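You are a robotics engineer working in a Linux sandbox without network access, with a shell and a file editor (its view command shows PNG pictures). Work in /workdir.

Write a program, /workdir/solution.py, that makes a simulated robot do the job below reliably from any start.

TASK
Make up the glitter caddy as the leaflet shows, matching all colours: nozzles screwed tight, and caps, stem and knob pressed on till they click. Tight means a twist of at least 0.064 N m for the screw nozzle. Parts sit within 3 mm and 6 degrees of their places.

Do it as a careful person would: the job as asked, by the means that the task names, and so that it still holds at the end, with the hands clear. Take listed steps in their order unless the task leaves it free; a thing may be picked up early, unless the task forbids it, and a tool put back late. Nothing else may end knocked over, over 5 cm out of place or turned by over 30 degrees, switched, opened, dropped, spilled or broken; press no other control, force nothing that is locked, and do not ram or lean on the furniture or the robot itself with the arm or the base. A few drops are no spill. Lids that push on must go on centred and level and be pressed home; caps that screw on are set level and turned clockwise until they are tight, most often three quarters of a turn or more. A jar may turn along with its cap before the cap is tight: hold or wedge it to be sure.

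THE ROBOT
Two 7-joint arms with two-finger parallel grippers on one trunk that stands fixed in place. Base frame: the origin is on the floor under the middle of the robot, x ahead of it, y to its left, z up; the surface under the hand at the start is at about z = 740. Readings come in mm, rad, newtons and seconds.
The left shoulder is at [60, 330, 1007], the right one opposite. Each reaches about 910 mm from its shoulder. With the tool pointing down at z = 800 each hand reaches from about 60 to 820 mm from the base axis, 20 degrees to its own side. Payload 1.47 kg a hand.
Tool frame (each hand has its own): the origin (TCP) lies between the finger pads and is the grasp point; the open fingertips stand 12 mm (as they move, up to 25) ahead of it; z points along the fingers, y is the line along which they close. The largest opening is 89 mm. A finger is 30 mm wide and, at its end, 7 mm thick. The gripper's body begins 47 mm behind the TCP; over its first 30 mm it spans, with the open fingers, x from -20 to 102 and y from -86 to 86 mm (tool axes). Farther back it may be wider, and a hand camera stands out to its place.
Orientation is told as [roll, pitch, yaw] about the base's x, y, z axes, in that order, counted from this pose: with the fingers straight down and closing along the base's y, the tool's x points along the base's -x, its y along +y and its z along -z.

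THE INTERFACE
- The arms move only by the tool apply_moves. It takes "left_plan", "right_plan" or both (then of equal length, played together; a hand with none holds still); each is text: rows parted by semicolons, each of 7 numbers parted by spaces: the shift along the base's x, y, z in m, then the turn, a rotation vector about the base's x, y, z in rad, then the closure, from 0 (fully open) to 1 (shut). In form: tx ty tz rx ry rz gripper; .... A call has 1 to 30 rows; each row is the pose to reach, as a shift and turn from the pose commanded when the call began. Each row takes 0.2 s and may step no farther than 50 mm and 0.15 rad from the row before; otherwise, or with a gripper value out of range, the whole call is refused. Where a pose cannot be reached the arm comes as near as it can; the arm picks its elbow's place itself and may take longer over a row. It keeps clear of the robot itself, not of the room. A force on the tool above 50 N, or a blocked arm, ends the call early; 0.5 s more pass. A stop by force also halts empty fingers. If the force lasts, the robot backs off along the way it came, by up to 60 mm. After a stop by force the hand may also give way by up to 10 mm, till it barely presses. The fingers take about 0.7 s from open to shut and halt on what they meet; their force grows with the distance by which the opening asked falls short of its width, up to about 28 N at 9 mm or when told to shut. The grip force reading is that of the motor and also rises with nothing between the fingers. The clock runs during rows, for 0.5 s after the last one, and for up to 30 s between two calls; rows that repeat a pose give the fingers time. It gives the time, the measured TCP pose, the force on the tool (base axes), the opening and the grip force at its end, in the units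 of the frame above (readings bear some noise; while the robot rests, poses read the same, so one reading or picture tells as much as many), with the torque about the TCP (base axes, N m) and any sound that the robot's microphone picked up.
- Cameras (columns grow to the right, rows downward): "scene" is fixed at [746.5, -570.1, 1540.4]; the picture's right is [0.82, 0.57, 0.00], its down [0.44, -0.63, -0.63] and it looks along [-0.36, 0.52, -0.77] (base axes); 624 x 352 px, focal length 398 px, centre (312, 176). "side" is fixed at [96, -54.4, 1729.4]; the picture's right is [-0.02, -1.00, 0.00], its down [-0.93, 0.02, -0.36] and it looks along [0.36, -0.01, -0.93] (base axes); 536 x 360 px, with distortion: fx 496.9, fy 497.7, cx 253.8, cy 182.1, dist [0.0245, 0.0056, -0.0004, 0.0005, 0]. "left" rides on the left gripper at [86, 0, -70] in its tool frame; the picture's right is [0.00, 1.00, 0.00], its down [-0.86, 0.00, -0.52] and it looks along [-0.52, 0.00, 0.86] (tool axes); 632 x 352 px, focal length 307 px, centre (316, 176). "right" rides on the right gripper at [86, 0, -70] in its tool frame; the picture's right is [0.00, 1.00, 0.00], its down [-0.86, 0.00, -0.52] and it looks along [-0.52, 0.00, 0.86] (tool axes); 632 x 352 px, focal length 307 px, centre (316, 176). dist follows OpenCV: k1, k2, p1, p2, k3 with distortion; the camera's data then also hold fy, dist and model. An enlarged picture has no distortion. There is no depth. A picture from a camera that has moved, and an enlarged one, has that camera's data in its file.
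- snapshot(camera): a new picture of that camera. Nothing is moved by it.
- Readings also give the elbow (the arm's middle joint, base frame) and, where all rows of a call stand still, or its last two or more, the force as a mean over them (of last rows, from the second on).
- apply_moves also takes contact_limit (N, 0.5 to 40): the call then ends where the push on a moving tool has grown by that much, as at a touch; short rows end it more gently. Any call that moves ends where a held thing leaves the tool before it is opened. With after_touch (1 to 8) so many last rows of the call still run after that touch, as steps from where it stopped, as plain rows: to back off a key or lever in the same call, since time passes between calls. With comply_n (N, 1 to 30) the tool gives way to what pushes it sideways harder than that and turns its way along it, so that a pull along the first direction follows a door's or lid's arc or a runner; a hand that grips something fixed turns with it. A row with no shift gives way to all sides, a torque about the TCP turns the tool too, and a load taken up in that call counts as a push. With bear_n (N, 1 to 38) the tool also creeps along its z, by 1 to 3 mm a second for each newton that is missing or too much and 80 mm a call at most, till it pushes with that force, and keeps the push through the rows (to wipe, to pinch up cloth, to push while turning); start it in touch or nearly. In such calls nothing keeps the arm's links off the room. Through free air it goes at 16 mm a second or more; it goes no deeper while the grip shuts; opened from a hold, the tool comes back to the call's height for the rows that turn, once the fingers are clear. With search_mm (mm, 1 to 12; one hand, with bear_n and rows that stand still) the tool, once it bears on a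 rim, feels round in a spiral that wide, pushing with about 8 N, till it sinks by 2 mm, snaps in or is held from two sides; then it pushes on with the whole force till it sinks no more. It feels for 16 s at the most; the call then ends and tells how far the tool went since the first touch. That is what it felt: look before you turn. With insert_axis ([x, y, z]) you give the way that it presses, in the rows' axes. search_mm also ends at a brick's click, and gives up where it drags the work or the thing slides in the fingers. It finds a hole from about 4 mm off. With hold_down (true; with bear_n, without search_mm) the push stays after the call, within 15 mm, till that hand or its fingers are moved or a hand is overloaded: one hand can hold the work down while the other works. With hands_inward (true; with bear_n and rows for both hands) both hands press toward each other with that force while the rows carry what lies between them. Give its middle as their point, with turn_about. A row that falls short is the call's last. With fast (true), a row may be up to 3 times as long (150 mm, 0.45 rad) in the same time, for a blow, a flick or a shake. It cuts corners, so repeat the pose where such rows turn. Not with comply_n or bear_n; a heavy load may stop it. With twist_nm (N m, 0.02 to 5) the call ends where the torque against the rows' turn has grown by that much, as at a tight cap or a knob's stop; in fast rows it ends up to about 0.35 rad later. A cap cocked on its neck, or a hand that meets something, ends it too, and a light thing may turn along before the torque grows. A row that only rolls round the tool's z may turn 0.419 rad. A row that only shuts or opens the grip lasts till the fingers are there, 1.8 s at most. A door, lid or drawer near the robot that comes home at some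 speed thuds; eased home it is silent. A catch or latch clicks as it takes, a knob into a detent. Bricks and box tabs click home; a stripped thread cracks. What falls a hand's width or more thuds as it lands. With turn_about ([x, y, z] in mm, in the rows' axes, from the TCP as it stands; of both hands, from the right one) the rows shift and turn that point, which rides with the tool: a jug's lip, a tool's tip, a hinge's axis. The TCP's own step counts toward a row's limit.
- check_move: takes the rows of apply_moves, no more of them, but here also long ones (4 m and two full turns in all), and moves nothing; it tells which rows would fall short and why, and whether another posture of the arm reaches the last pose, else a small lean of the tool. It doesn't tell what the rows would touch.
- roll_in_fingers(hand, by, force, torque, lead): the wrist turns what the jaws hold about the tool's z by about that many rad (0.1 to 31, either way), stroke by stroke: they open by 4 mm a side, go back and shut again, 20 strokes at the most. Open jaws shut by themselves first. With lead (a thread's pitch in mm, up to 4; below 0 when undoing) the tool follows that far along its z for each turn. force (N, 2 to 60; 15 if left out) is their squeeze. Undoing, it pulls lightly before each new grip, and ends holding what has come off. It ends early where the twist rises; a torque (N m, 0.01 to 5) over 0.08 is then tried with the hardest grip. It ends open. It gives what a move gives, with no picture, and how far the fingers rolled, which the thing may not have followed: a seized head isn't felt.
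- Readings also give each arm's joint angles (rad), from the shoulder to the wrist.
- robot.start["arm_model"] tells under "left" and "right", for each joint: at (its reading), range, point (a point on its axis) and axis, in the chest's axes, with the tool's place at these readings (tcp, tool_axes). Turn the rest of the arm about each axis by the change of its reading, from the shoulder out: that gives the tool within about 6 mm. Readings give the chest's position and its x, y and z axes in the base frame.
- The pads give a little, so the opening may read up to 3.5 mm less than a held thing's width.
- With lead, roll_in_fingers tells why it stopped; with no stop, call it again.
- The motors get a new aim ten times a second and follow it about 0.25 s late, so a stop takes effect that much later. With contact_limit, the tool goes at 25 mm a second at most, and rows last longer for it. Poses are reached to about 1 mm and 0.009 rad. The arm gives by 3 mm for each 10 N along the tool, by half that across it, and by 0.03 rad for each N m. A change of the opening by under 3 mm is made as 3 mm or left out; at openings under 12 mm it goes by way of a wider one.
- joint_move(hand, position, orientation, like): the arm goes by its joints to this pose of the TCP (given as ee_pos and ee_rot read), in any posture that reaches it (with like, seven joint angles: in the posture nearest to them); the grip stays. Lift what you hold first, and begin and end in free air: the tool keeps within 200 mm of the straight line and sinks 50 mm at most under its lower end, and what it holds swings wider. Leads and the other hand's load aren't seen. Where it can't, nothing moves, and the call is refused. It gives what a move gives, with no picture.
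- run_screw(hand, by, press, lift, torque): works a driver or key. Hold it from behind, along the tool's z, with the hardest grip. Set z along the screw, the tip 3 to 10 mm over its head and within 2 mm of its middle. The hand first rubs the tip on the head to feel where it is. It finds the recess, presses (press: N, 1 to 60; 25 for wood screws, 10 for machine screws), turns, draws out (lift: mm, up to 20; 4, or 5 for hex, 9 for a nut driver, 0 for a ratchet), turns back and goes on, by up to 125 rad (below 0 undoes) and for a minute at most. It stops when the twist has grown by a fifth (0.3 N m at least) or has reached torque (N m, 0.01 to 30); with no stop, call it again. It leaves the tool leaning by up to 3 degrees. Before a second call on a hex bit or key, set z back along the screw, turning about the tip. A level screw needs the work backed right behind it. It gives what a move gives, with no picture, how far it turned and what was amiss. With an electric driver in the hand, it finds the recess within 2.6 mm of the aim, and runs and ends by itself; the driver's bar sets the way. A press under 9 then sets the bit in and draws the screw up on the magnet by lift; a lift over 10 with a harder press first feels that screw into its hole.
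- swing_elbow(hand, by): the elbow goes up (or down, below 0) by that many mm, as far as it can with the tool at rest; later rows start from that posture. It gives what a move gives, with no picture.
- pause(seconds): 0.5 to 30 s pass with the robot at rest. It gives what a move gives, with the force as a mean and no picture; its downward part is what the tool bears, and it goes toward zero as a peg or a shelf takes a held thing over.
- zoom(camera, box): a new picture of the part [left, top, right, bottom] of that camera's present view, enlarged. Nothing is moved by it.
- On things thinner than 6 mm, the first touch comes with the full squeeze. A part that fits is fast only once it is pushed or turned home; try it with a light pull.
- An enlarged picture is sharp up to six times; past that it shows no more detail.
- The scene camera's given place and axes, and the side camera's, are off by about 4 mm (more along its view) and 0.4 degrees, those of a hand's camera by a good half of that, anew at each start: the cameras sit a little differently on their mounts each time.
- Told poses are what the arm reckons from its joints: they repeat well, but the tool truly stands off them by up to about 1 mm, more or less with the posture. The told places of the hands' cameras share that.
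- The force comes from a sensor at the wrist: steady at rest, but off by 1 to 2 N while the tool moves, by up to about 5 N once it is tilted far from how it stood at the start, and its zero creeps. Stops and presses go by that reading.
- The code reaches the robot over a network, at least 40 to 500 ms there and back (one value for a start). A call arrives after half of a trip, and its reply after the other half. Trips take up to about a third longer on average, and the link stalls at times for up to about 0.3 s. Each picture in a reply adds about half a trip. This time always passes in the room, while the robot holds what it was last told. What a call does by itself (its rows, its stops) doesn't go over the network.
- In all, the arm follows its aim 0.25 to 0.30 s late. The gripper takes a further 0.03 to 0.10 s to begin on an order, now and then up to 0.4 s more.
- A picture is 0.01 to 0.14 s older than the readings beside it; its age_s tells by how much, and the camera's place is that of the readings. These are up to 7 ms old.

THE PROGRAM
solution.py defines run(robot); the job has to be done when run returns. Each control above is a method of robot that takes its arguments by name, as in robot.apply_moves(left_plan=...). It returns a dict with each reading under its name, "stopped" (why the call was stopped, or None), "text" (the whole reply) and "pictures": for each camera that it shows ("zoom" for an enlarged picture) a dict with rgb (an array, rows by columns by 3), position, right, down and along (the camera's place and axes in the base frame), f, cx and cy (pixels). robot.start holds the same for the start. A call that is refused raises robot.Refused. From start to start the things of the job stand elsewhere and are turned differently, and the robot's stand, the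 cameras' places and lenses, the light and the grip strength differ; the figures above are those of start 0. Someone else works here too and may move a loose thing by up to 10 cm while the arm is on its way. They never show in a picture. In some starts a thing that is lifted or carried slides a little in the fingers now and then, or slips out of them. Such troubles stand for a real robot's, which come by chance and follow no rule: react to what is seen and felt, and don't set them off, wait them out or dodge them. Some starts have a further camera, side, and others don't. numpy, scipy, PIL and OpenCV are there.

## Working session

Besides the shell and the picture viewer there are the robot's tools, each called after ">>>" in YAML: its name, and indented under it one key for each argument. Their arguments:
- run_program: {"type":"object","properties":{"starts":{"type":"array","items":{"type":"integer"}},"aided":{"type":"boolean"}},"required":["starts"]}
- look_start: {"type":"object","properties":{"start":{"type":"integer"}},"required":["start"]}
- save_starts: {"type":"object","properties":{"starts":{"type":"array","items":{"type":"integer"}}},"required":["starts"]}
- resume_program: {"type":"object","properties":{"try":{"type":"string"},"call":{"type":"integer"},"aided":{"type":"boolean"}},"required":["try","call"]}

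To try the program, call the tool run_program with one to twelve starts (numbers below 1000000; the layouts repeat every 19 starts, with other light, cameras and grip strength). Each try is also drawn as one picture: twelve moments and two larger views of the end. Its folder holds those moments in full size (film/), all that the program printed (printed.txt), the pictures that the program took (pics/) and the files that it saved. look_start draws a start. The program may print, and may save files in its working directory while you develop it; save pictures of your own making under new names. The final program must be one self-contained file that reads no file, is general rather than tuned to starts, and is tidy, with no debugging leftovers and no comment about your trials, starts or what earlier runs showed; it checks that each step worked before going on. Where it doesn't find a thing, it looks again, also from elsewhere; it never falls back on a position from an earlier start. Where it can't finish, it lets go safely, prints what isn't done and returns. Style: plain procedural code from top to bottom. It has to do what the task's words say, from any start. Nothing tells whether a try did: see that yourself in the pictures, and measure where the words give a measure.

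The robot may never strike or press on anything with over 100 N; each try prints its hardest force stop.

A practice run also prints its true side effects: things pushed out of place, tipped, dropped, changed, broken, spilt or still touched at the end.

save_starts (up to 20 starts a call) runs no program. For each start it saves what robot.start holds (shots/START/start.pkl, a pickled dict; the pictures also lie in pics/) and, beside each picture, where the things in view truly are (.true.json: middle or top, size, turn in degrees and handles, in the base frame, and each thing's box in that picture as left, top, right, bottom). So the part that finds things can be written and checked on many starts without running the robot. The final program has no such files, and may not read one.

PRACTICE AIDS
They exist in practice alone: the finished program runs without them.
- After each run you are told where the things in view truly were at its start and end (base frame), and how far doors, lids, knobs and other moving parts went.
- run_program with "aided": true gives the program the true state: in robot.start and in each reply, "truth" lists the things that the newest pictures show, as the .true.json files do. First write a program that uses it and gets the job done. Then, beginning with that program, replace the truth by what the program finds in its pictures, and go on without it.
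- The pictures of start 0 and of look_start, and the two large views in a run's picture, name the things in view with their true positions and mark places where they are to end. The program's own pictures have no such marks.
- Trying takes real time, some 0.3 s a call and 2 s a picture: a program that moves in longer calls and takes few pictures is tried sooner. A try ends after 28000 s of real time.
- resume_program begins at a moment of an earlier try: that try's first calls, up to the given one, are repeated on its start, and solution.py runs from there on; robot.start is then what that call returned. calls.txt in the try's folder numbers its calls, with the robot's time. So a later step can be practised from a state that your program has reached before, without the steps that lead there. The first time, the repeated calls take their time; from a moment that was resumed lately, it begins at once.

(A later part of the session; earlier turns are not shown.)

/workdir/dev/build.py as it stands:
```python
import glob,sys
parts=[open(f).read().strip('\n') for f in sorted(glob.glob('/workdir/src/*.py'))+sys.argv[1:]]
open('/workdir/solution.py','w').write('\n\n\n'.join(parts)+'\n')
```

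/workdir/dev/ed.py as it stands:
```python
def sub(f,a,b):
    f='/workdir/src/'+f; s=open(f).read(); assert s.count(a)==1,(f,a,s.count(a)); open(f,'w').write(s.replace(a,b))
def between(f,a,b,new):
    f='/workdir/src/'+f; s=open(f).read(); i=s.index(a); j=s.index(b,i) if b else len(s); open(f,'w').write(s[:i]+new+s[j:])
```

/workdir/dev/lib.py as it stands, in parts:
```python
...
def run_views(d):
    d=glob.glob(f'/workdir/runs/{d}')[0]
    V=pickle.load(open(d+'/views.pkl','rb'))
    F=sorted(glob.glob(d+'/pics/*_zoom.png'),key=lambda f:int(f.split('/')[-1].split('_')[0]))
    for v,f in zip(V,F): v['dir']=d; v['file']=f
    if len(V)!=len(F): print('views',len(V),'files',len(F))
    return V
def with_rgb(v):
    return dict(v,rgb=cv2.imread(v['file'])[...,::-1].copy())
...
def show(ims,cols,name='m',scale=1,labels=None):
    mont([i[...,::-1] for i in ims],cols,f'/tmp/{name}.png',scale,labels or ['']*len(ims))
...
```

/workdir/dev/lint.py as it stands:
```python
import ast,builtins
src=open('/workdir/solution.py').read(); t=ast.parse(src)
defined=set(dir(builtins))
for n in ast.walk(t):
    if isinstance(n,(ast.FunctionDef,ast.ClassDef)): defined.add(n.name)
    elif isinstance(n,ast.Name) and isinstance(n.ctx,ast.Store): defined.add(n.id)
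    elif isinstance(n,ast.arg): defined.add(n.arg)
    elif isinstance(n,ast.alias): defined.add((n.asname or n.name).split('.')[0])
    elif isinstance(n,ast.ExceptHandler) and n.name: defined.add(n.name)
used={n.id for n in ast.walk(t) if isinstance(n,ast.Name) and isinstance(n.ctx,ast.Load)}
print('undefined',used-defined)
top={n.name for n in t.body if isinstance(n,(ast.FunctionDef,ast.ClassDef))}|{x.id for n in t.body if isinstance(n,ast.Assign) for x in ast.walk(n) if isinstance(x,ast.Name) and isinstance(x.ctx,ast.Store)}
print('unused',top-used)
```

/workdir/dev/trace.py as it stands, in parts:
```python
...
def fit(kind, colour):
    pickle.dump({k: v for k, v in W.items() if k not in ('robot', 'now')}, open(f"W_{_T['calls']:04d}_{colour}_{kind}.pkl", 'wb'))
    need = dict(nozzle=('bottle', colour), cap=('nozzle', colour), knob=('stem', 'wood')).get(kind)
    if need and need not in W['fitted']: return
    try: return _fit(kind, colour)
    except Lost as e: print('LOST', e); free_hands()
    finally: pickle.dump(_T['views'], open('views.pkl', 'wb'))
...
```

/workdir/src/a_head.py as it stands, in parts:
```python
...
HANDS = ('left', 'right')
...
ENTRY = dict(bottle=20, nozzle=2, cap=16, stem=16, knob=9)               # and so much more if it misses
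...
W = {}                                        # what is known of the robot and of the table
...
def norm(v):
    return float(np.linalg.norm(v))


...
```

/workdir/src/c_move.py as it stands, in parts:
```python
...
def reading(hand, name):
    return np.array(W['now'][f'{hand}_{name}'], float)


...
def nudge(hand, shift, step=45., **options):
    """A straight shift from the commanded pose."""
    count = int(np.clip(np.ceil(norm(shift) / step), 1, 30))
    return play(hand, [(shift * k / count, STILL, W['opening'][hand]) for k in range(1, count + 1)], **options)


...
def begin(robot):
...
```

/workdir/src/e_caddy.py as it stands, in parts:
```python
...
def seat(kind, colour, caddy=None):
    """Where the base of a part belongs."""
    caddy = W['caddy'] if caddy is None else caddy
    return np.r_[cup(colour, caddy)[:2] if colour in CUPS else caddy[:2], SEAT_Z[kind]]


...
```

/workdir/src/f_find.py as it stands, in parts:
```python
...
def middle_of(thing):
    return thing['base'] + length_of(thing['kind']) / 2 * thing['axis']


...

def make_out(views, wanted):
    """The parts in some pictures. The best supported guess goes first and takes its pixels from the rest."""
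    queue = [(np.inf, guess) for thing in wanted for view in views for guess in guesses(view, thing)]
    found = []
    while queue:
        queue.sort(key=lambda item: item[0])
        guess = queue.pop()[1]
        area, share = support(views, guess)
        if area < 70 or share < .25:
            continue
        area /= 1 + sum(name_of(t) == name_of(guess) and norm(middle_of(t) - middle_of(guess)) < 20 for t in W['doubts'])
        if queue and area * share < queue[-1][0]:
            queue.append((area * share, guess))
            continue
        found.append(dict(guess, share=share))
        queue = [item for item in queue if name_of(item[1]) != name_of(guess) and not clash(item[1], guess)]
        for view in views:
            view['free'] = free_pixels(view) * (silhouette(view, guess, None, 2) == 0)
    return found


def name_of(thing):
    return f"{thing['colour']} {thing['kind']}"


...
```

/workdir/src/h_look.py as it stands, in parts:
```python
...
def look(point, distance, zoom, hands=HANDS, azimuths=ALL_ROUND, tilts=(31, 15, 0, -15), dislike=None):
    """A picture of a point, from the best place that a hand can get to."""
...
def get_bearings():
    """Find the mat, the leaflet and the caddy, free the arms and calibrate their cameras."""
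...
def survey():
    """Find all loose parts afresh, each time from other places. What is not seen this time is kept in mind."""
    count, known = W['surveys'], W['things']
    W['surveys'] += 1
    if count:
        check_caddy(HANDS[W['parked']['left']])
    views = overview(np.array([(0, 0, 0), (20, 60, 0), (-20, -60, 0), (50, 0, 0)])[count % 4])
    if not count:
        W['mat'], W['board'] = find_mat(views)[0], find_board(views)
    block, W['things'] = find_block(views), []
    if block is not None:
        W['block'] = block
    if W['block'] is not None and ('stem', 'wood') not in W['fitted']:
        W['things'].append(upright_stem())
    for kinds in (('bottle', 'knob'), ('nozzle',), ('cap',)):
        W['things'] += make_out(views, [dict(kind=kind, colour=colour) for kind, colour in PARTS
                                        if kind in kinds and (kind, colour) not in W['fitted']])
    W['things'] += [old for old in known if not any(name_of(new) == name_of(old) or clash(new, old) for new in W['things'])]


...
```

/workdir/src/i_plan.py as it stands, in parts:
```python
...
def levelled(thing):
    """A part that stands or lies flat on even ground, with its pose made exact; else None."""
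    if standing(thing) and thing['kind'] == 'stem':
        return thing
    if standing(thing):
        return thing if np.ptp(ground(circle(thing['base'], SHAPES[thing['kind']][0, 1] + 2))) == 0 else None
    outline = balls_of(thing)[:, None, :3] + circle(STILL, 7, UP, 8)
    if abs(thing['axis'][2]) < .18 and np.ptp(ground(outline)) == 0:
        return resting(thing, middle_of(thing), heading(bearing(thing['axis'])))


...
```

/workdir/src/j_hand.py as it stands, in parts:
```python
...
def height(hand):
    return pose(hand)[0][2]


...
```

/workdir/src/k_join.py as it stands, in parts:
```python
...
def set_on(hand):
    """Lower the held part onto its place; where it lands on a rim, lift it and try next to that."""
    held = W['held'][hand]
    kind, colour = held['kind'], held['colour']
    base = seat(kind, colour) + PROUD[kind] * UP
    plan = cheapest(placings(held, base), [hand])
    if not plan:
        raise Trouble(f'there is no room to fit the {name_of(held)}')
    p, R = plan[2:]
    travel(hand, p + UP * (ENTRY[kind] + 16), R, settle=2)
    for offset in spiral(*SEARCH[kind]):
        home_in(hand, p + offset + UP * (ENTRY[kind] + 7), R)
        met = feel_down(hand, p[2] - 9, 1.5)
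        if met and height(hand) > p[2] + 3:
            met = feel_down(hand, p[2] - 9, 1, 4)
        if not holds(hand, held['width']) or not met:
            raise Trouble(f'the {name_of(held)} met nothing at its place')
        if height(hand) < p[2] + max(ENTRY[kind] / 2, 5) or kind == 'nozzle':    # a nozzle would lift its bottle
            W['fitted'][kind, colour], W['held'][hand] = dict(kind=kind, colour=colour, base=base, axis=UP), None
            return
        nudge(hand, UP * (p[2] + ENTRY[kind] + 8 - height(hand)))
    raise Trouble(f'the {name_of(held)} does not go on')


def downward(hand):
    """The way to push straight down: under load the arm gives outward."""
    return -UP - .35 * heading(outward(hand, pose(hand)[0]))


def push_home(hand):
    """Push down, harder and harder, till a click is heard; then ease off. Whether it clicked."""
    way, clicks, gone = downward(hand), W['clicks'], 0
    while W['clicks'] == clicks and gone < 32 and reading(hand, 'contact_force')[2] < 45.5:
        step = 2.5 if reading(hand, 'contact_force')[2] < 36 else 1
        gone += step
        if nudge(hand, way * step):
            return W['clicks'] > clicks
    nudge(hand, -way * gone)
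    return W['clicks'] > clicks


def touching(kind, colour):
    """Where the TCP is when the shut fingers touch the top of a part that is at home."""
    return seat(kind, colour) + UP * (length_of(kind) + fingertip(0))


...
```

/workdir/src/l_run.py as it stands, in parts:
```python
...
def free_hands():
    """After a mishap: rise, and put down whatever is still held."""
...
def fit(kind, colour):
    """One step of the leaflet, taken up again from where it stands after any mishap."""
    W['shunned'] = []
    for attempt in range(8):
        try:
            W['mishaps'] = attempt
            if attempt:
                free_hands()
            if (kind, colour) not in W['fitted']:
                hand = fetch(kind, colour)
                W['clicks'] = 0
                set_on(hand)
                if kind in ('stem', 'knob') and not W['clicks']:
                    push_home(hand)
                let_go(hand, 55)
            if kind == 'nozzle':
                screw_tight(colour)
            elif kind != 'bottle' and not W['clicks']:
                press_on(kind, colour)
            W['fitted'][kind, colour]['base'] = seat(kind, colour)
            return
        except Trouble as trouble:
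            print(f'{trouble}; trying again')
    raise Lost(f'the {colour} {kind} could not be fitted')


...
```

```bash
cd /workdir/dev; python - <<'E'
from ed import *
between('k_join.py','def push_home(hand):','def touching(','''def push_home(hand):
    """Push down, harder and harder, till a click is heard; then ease off. Whether it clicked."""
    way, clicks, start, gone = downward(hand), W['clicks'], height(hand), 0
    while W['clicks'] == clicks and gone < 36 and reading(hand, 'contact_force')[2] < 45.5:
        step = 2.5 if reading(hand, 'contact_force')[2] < 36 else 1
        gone += step
        if nudge(hand, way * step):
            return W['clicks'] > clicks
    nudge(hand, -way * (gone - max(start - height(hand), 0)))
    return W['clicks'] > clicks


''')
sub('l_run.py','''                if kind in ('stem', 'knob') and not W['clicks']:
                    push_home(hand)
''','')
sub('k_join.py',"p[2] + max(ENTRY[kind] / 2, 5) or","p[2] + .4 * ENTRY[kind] or")
sub('i_plan.py',"SHAPES[thing['kind']][0, 1] + 2))) == 0","SHAPES[thing['kind']][0, 1] + 8))) == 0")
sub('f_find.py','''def make_out(views, wanted):
    """The parts in some pictures.''','''def credit(guess, known):
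    """A guess counts for more where that part was seen before; for less where another was, or where it was sought in vain."""
    def near(things):
        return [name_of(t) == name_of(guess) for t in things if norm((middle_of(t) - middle_of(guess))[:2]) < 15]

    return (1.5 if any(near(known)) else .7 if near(known) else 1) / (1 + sum(near(W['doubts'])))


def make_out(views, wanted, known):
    """The parts in some pictures.''')
sub('f_find.py',"area /= 1 + sum(name_of(t) == name_of(guess) and norm(middle_of(t) - middle_of(guess)) < 20 for t in W['doubts'])","area *= credit(guess, known)")
sub('h_look.py',"if kind in kinds and (kind, colour) not in W['fitted']])","if kind in kinds and (kind, colour) not in W['fitted']], known)")
E
cat > e21.py <<'E'
def _job(robot):
    begin(robot); get_bearings(); survey()
    fit('stem', 'wood'); fit('knob', 'pink')
    h = HANDS[W['parked']['left']]
    look(seat('knob', 'pink'), 200, 3, [h], tilts=(0, -15, 15))
    free_hands()
_run = _job
E
cd ..; python dev/build.py; python dev/lint.py; python dev/build.py dev/trace.py dev/e21.py
```

```text
undefined set()
unused {'run'}
```

>>> run_program:
  starts: [76,77,79,80,84,87]
  aided: true

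```text
start 76: the program ran to its end; ended at 272 s after 150 calls; force stops 0; side effects: none; picture: runs/035_start76/film.png
truly, at the start (base frame, mm): cup caddy middle [491.0, -16.0, 762.0], turned -90.0 degrees; glitter bottle middle [594.0, 112.0, 777.0], turned -176.0 degrees; glitter bottle middle [639.0, -142.0, 761.0], turned -38.0 degrees; glitter bottle middle [586.0, -334.0, 777.0], turned -15.0 degrees; glitter bottle middle [596.0, 231.0, 777.0], turned -152.0 degrees; glitter bottle middle [548.0, 245.0, 777.0], turned 23.0 degrees; glitter bottle middle [391.0, -214.0, 777.0], turned 105.0 degrees; screw nozzle middle [442.0, 208.0, 756.0], turned 49.0 degrees; nozzle cap middle [466.0, -259.0, 753.0], turned 42.0 degrees; screw nozzle middle [542.0, -295.0, 756.0], turned 11.0 degrees; nozzle cap middle [481.0, 288.0, 753.0], turned -3.0 degrees; screw nozzle middle [267.0, -128.0, 755.0], turned -151.0 degrees; nozzle cap middle [416.0, -127.0, 753.0], turned 14.0 degrees; screw nozzle middle [396.0, -402.0, 750.0], turned 120.0 degrees; nozzle cap middle [444.0, -167.0, 753.0], turned -99.0 degrees; screw nozzle middle [357.0, -34.0, 756.0], turned 5.0 degrees
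truly, at the end (base frame, mm): cup caddy middle [491.0, -16.0, 762.0], turned -90.0 degrees; glitter bottle middle [594.0, 112.0, 777.0], turned -176.0 degrees; glitter bottle middle [639.0, -142.0, 761.0], turned -38.0 degrees; glitter bottle middle [586.0, -334.0, 777.0], turned -15.0 degrees; glitter bottle middle [596.0, 231.0, 777.0], turned -152.0 degrees; glitter bottle middle [548.0, 245.0, 777.0], turned 23.0 degrees; glitter bottle middle [391.0, -214.0, 777.0], turned 105.0 degrees; screw nozzle middle [442.0, 208.0, 756.0], turned 49.0 degrees; nozzle cap middle [466.0, -259.0, 753.0], turned 42.0 degrees; screw nozzle middle [542.0, -295.0, 756.0], turned 11.0 degrees; nozzle cap middle [481.0, 288.0, 753.0], turned -3.0 degrees; screw nozzle middle [267.0, -128.0, 755.0], turned -151.0 degrees; nozzle cap middle [416.0, -127.0, 753.0], turned 14.0 degrees; screw nozzle middle [396.0, -402.0, 750.0], turned 120.0 degrees; nozzle cap middle [444.0, -167.0, 753.0], turned -99.0 degrees; screw nozzle middle [357.0, -34.0, 756.0], turned 5.0 degrees
t 271.5 calls 150 cpu 30

start 77: the program ran to its end; ended at 248 s after 151 calls; force stops 0; side effects: none; picture: runs/035_start77/film.png
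truly, at the start (base frame, mm): cup caddy middle [436.0, 123.0, 762.0], turned 20.0 degrees; glitter bottle middle [588.0, 53.0, 761.0], turned 68.0 degrees; glitter bottle middle [588.0, 296.0, 761.0], turned 114.0 degrees; glitter bottle middle [305.0, -113.0, 777.0], turned 16.0 degrees; glitter bottle middle [589.0, 234.0, 761.0], turned -97.0 degrees; glitter bottle middle [449.0, 424.0, 777.0], turned 141.0 degrees; glitter bottle middle [436.0, -62.0, 777.0], turned -107.0 degrees; screw nozzle middle [279.0, 439.0, 756.0], turned -13.0 degrees; nozzle cap middle [453.0, -207.0, 747.0], turned 34.0 degrees; screw nozzle middle [356.0, -129.0, 756.0], turned 49.0 degrees; nozzle cap middle [268.0, 395.0, 753.0], turned 62.0 degrees; screw nozzle middle [257.0, 257.0, 756.0], turned 30.0 degrees; nozzle cap middle [314.0, 133.0, 753.0], turned 45.0 degrees; screw nozzle middle [532.0, -237.0, 750.0], turned 109.0 degrees; nozzle cap middle [412.0, 339.0, 753.0], turned 45.0 degrees; screw nozzle middle [251.0, -98.0, 756.0], turned 96.0 degrees
truly, at the end (base frame, mm): cup caddy middle [436.0, 123.0, 762.0], turned 20.0 degrees; glitter bottle middle [588.0, 53.0, 761.0], turned 68.0 degrees; glitter bottle middle [588.0, 296.0, 761.0], turned 114.0 degrees; glitter bottle middle [305.0, -113.0, 777.0], turned 16.0 degrees; glitter bottle middle [589.0, 234.0, 761.0], turned -97.0 degrees; glitter bottle middle [449.0, 424.0, 777.0], turned 141.0 degrees; glitter bottle middle [436.0, -62.0, 777.0], turned -107.0 degrees; screw nozzle middle [279.0, 439.0, 756.0], turned -13.0 degrees; nozzle cap middle [453.0, -207.0, 747.0], turned 34.0 degrees; screw nozzle middle [356.0, -129.0, 756.0], turned 49.0 degrees; nozzle cap middle [268.0, 395.0, 753.0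], turned 62.0 degrees; screw nozzle middle [257.0, 257.0, 756.0], turned 30.0 degrees; nozzle cap middle [314.0, 133.0, 753.0], turned 45.0 degrees; screw nozzle middle [532.0, -237.0, 750.0], turned 109.0 degrees; nozzle cap middle [412.0, 339.0, 753.0], turned 45.0 degrees; screw nozzle middle [251.0, -98.0, 756.0], turned 96.0 degrees
t 248.1 calls 151 cpu 31

start 79: the program ran to its end; ended at 359 s after 186 calls; force stops 0; side effects: none; picture: runs/035_start79/film.png
truly, at the start (base frame, mm): cup caddy middle [490.0, 90.0, 762.0], turned -90.0 degrees; glitter bottle middle [639.0, 8.0, 760.0], turned 113.0 degrees; glitter bottle middle [499.0, 249.0, 777.0], turned -24.0 degrees; glitter bottle middle [500.0, -137.0, 777.0], turned 62.0 degrees; glitter bottle middle [650.0, 269.0, 752.0], turned 92.0 degrees; glitter bottle middle [542.0, 342.0, 777.0], turned -25.0 degrees; glitter bottle middle [594.0, -147.0, 777.0], turned -88.0 degrees; screw nozzle middle [535.0, 404.0, 756.0], turned 119.0 degrees; nozzle cap middle [580.0, -104.0, 753.0], turned 17.0 degrees; screw nozzle middle [422.0, -205.0, 756.0], turned -120.0 degrees; nozzle cap middle [300.0, 371.0, 753.0], turned 24.0 degrees; screw nozzle middle [462.0, -70.0, 756.0], turned 2.0 degrees; nozzle cap middle [351.0, -18.0, 753.0], turned -41.0 degrees; screw nozzle middle [505.0, -189.0, 756.0], turned 177.0 degrees; nozzle cap middle [278.0, 261.0, 747.0], turned 179.0 degrees; screw nozzle middle [642.0, -207.0, 750.0], turned -147.0 degrees
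truly, at the end (base frame, mm): cup caddy middle [490.0, 90.0, 762.0], turned -90.0 degrees; glitter bottle middle [639.0, 8.0, 760.0], turned 113.0 degrees; glitter bottle middle [499.0, 249.0, 777.0], turned -24.0 degrees; glitter bottle middle [500.0, -137.0, 777.0], turned 62.0 degrees; glitter bottle middle [650.0, 269.0, 752.0], turned 92.0 degrees; glitter bottle middle [542.0, 342.0, 777.0], turned -25.0 degrees; glitter bottle middle [594.0, -147.0, 777.0], turned -88.0 degrees; screw nozzle middle [535.0, 404.0, 756.0], turned 119.0 degrees; nozzle cap middle [580.0, -104.0, 753.0], turned 17.0 degrees; screw nozzle middle [422.0, -205.0, 756.0], turned -120.0 degrees; nozzle cap middle [300.0, 371.0, 753.0], turned 24.0 degrees; screw nozzle middle [462.0, -70.0, 756.0], turned 2.0 degrees; nozzle cap middle [351.0, -18.0, 753.0], turned -41.0 degrees; screw nozzle middle [505.0, -189.0, 756.0], turned 177.0 degrees; nozzle cap middle [278.0, 261.0, 747.0], turned 179.0 degrees; screw nozzle middle [642.0, -207.0, 750.0], turned -147.0 degrees
t 358.3 calls 186 cpu 30

start 80: the program ran to its end; ended at 295 s after 166 calls; force stops 0; side effects: none; picture: runs/035_start80/film.png
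truly, at the start (base frame, mm): cup caddy middle [440.0, -60.0, 762.0], turned -90.0 degrees; glitter bottle middle [589.0, -105.0, 760.0], turned -71.0 degrees; glitter bottle middle [549.0, 91.0, 777.0], turned -175.0 degrees; glitter bottle middle [346.0, -380.0, 777.0], turned -172.0 degrees; glitter bottle middle [506.0, -169.0, 777.0], turned -145.0 degrees; glitter bottle middle [590.0, 216.0, 772.0], turned 85.0 degrees; glitter bottle middle [467.0, -315.0, 777.0], turned 117.0 degrees; screw nozzle middle [362.0, 270.0, 756.0], turned -64.0 degrees; nozzle cap middle [542.0, -312.0, 753.0], turned -68.0 degrees; screw nozzle middle [449.0, -401.0, 750.0], turned -95.0 degrees; nozzle cap middle [458.0, 291.0, 747.0], turned 118.0 degrees; screw nozzle middle [396.0, -171.0, 756.0], turned 37.0 degrees; nozzle cap middle [247.0, -96.0, 753.0], turned -49.0 degrees; screw nozzle middle [468.0, -250.0, 756.0], turned 13.0 degrees; nozzle cap middle [318.0, -123.0, 753.0], turned 76.0 degrees; screw nozzle middle [276.0, -355.0, 756.0], turned 56.0 degrees
truly, at the end (base frame, mm): cup caddy middle [440.0, -60.0, 762.0], turned -90.0 degrees; glitter bottle middle [589.0, -105.0, 760.0], turned -71.0 degrees; glitter bottle middle [549.0, 91.0, 777.0], turned -175.0 degrees; glitter bottle middle [346.0, -380.0, 777.0], turned -172.0 degrees; glitter bottle middle [506.0, -169.0, 777.0], turned -145.0 degrees; glitter bottle middle [590.0, 216.0, 772.0], turned 85.0 degrees; glitter bottle middle [467.0, -315.0, 777.0], turned 117.0 degrees; screw nozzle middle [362.0, 270.0, 756.0], turned -64.0 degrees; nozzle cap middle [542.0, -312.0, 753.0], turned -68.0 degrees; screw nozzle middle [449.0, -401.0, 750.0], turned -95.0 degrees; nozzle cap middle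 [458.0, 291.0, 747.0], turned 118.0 degrees; screw nozzle middle [396.0, -171.0, 756.0], turned 37.0 degrees; nozzle cap middle [247.0, -96.0, 753.0], turned -49.0 degrees; screw nozzle middle [468.0, -250.0, 756.0], turned 13.0 degrees; nozzle cap middle [318.0, -123.0, 753.0], turned 76.0 degrees; screw nozzle middle [276.0, -355.0, 756.0], turned 56.0 degrees
t 295.3 calls 166 cpu 31

start 84: the program ran to its end; ended at 249 s after 159 calls; force stops 0; side effects: none; picture: runs/035_start84/film.png
truly, at the start (base frame, mm): cup caddy middle [492.0, 27.0, 762.0], turned 100.0 degrees; glitter bottle middle [607.0, 290.0, 777.0], turned 154.0 degrees; glitter bottle middle [573.0, 220.0, 777.0], turned 151.0 degrees; glitter bottle middle [424.0, -325.0, 752.0], turned 2.0 degrees; glitter bottle middle [638.0, 150.0, 759.0], turned 99.0 degrees; glitter bottle middle [547.0, 322.0, 777.0], turned -48.0 degrees; glitter bottle middle [388.0, -211.0, 777.0], turned 15.0 degrees; screw nozzle middle [369.0, 215.0, 756.0], turned 63.0 degrees; nozzle cap middle [576.0, -264.0, 753.0], turned 50.0 degrees; screw nozzle middle [493.0, -253.0, 756.0], turned 16.0 degrees; nozzle cap middle [480.0, 183.0, 753.0], turned 41.0 degrees; screw nozzle middle [315.0, 278.0, 756.0], turned -42.0 degrees; nozzle cap middle [353.0, -48.0, 753.0], turned -1.0 degrees; screw nozzle middle [508.0, -173.0, 756.0], turned -99.0 degrees; nozzle cap middle [349.0, 393.0, 747.0], turned 146.0 degrees; screw nozzle middle [633.0, -256.0, 750.0], turned 80.0 degrees
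truly, at the end (base frame, mm): cup caddy middle [492.0, 27.0, 762.0], turned 100.0 degrees; glitter bottle middle [607.0, 290.0, 777.0], turned 154.0 degrees; glitter bottle middle [573.0, 220.0, 777.0], turned 151.0 degrees; glitter bottle middle [424.0, -325.0, 752.0], turned 2.0 degrees; glitter bottle middle [638.0, 150.0, 759.0], turned 99.0 degrees; glitter bottle middle [547.0, 322.0, 777.0], turned -48.0 degrees; glitter bottle middle [388.0, -211.0, 777.0], turned 15.0 degrees; screw nozzle middle [369.0, 215.0, 756.0], turned 63.0 degrees; nozzle cap middle [576.0, -264.0, 753.0], turned 50.0 degrees; screw nozzle middle [493.0, -253.0, 756.0], turned 16.0 degrees; nozzle cap middle [480.0, 183.0, 753.0], turned 41.0 degrees; screw nozzle middle [315.0, 278.0, 756.0], turned -42.0 degrees; nozzle cap middle [353.0, -48.0, 753.0], turned -1.0 degrees; screw nozzle middle [508.0, -173.0, 756.0], turned -99.0 degrees; nozzle cap middle [349.0, 393.0, 747.0], turned 146.0 degrees; screw nozzle middle [633.0, -256.0, 750.0], turned 80.0 degrees
t 249.4 calls 159 cpu 31

start 87: the program ran to its end; ended at 345 s after 189 calls; force stops 0; side effects: none; picture: runs/035_start87/film.png
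truly, at the start (base frame, mm): cup caddy middle [590.0, 190.0, 762.0], turned -90.0 degrees; glitter bottle middle [615.0, 365.0, 777.0], turned -175.0 degrees; glitter bottle middle [661.0, 301.0, 777.0], turned -159.0 degrees; glitter bottle middle [517.0, -66.0, 777.0], turned -85.0 degrees; glitter bottle middle [704.0, 199.0, 777.0], turned 85.0 degrees; glitter bottle middle [650.0, 449.0, 777.0], turned -107.0 degrees; glitter bottle middle [453.0, -80.0, 777.0], turned -177.0 degrees; screw nozzle middle [556.0, 509.0, 756.0], turned -42.0 degrees; nozzle cap middle [656.0, -160.0, 747.0], turned -165.0 degrees; screw nozzle middle [588.0, -61.0, 756.0], turned -124.0 degrees; nozzle cap middle [434.0, 327.0, 753.0], turned -123.0 degrees; screw nozzle middle [457.0, 121.0, 756.0], turned 1.0 degrees; nozzle cap middle [584.0, 42.0, 753.0], turned 120.0 degrees; screw nozzle middle [455.0, 1.0, 756.0], turned -24.0 degrees; nozzle cap middle [536.0, 377.0, 753.0], turned 63.0 degrees; screw nozzle middle [528.0, 61.0, 756.0], turned -177.0 degrees
truly, at the end (base frame, mm): cup caddy middle [590.0, 190.0, 762.0], turned -90.0 degrees; glitter bottle middle [615.0, 365.0, 777.0], turned -175.0 degrees; glitter bottle middle [661.0, 301.0, 777.0], turned -159.0 degrees; glitter bottle middle [517.0, -66.0, 777.0], turned -85.0 degrees; glitter bottle middle [704.0, 199.0, 777.0], turned 85.0 degrees; glitter bottle middle [650.0, 449.0, 777.0], turned -107.0 degrees; glitter bottle middle [453.0, -80.0, 777.0], turned -177.0 degrees; screw nozzle middle [557.0, 510.0, 755.0], turned 43.0 degrees; nozzle cap middle [656.0, -160.0, 747.0], turned -165.0 degrees; screw nozzle middle [587.0, -60.0, 755.0], turned 142.0 degrees; nozzle cap middle [436.0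, 325.0, 753.0], turned -45.0 degrees; screw nozzle middle [457.0, 123.0, 755.0], turned 90.0 degrees; nozzle cap middle [586.0, 44.0, 753.0], turned 42.0 degrees; screw nozzle middle [456.0, 2.0, 755.0], turned 62.0 degrees; nozzle cap middle [539.0, 376.0, 753.0], turned -11.0 degrees; screw nozzle middle [528.0, 60.0, 755.0], turned -87.0 degrees
t 344.8 calls 189 cpu 29
```

```bash
cd /workdir/runs; for s in 76 77 79 80 84 87; do echo "== $s"; sed -n '/fit stem/,$p' 035_start$s/trace.txt | grep -E 'pick_up|put_down|feel_top|snap|push_home [TF]|!!' | cut -c1-130;  echo "tries: $(grep -c 'conta=4' 035_start$s/trace.txt)"; done; cd ../dev; python - <<'E'
from lib import *
ims=[];lab=[]
for s in (76,77,79,80,84,87):
    V=run_views(f'035_start{s}')
    for v in [v for v in V if v['ctx'][-2:]==('press_on','check_caddy')][:2]+V[-1:]:
        ims.append(with_rgb(v)['rgb'][:,140:492]); lab.append('%d #%d'%(s,v['call']))
show(ims,6,scale=.7,labels=lab)
E
```

```text
== 76
  134.0 #67    pick_up right <wood stem [346.9  28.4 810.5] az16 el90> [347.   28.4 854.1] R(15,0,0)
  191.5 #98     = feel_top 1.54 
  194.7 #101       . r  [491.2 -16.4 902.5] F [-0.5 -0.2  8.4] Tz-0.010 w 0.0  snap
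  195.8 #102    = push_home True 
  217.5 #116   pick_up left <pink knob [317.7 186.2 756. ] az0 el90> [319.7 185.6 775.3] R(-15,-15,0)
  262.0 #141    = feel_top 1.94 
  266.3 #145       . l  [489.5 -16.3 914.7] F [-0.2  0.2 11.5] Tz-0.011 w 0.0  snap
  267.4 #146    = push_home True 
tries: 2
== 77
  124.0 #70    pick_up left <wood stem [294.6 185.2 810.5] az-52 el90> [294.7 185.  854.1] R(-60,0,0)
  169.3 #98     = feel_top 1.44 
  172.0 #101       . l  [435.  122.9 902.4] F [ 0.6 -0.3  9.2] Tz-0.009 w 0.0  snap
  172.9 #102    = push_home True 
  194.6 #116   pick_up right <pink knob [ 346.8 -214.2  750. ] az0 el90> [ 348.6 -215.2  769.3] R(-30,-15,0)
  239.7 #141    = feel_top 1.34 
  244.0 #146       . l  [435.8 122.7 913.9] F [ 0.5  1.5 17. ] Tz-0.011 w 0.0  snap
  244.9 #147    = push_home True 
tries: 2
== 79
  148.5 #69    pick_up left <wood stem [344.7 135.4 810.5] az-49 el89> [344.9 135.3 854.1] R(-45,0,0)
  238.6 #118    = feel_top 1.34 
  243.5 #122       . l  [489.4  89.9 902. ] F [ 0.8  0.6 13.3] Tz-0.000 w 0.0  snap
  244.7 #123    = push_home True 
  260.3 #131   pick_up left <pink knob [308.  -99.8 756. ] az0 el90> [308.  -99.8 772.3] R(240,0,0)
  275.2 #138   put_down left
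  299.9 #153   pick_up left <pink knob [374.8 -59.8 756. ] az0 el90> [374.8 -59.8 772.3] R(270,0,0)
  347.1 #177    = feel_top 1.44 
  352.2 #181       . l  [489.8  90.1 914.1] F [-0.3 -0.7 12.3] Tz-0.009 w 0.0  snap
  353.4 #182    = push_home True 
tries: 5
== 80
  135.7 #67    pick_up right <wood stem [295.5 -15.6 810.5] az35 el89> [295.7 -15.5 854.1] R(30,0,0)
  223.0 #118    = feel_top 1.34 
  230.6 #125       . r  [439.7 -59.1 902.1] F [-0.1 -0.7 23.1] Tz-0.012 w 0.0  snap
  231.7 #126    = push_home True 
  243.4 #134   pick_up right <pink knob [280.4  79.7 756. ] az0 el90> [280.4  79.7 772.3] R(0,0,0)
  286.6 #158    = feel_top 1.34 
  289.7 #161       . r  [440.3 -59.3 913.6] F [ 0.2 -0.1  8.5] Tz0.000 w 0.0  snap
  290.8 #162    = push_home True 
tries: 6
== 84
  118.6 #66    pick_up left <wood stem [343.1  92.3 810.5] az43 el89> [343.3  92.6 854.1] R(45,0,0)
  152.4 #88     = feel_top 1.14 
  157.4 #94        . l  [491.4  26.6 901.9] F [-0.6  0.3 18.8] Tz0.010 w 0.0  snap
  158.2 #95     = push_home True 
  172.8 #105   pick_up right <pink knob [ 273.  -274.1  750. ] az0 el90> [ 275.1 -274.1  769.3] R(0,-15,0)
  189.3 #115   put_down right
  209.3 #129   pick_up right <pink knob [ 402.2 -147.3  756. ] az0 el90> [ 402.2 -147.3  772.3] R(90,0,0)
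  240.6 #148    = feel_top 1.74 
  245.5 #154       . r  [490.2  26.3 914.1] F [ 1.5  0.3 17.2] Tz-0.020 w 0.0  snap
  246.3 #155    = push_home True 
tries: 0
== 87
  149.8 #72    pick_up left <wood stem [444.7 234.8 810.5] az60 el89> [444.8 235.  854.1] R(60,0,0)
  240.8 #124    = feel_top 1.34 
  246.5 #129       . l  [589.5 190.4 902.2] F [ 0.6 -0.3 13.9] Tz-0.000 w 0.0  snap
  247.7 #130    = push_home True 
  257.0 #136   pick_up left <pink knob [378.2  25.3 750. ] az0 el90> [376.4  24.3 769.3] R(30,15,0)
  273.4 #145   put_down left
  292.2 #157   pick_up left <pink knob [453.7  66.8 756. ] az0 el90> [453.7  66.8 772.3] R(30,0,0)
  332.3 #178    = feel_top 1.24 
  339.3 #184       . l  [589.1 190.6 913.7] F [ 0.   0.2 18.4] Tz-0.013 w 0.0  snap
  340.4 #185    = push_home True 
tries: 6
```

View /tmp/m.png

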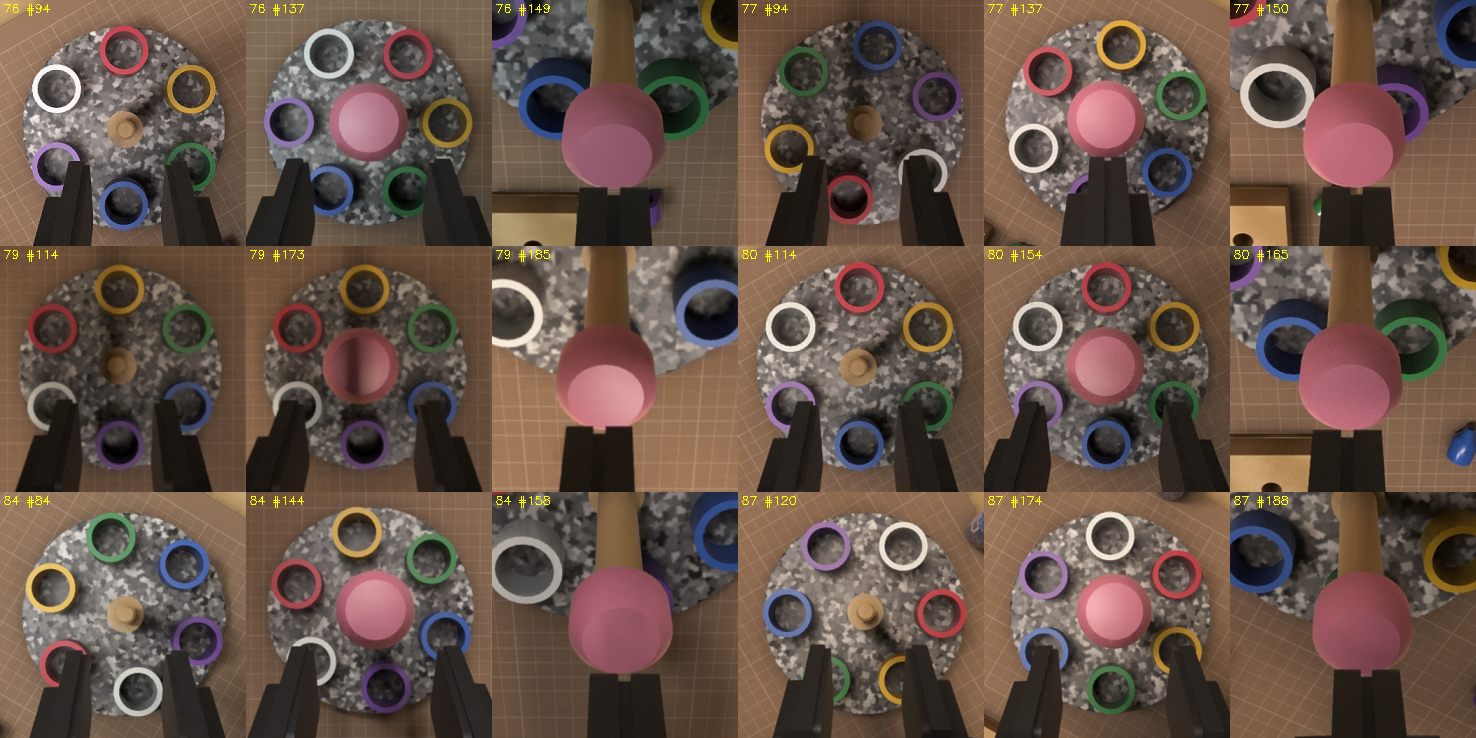

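```bash
cd /workdir; python dev/build.py; python dev/lint.py; rm -rf src_035; cp -r src src_035; cp solution.py /workdir/dev/solution_036.txt; awk 'length>130' solution.py | wc -l; wc -l solution.py; grep -n -E 'truth|pickle|open\(' solution.py
```

```text
undefined set()
unused {'run'}
1
1793 solution.py
```

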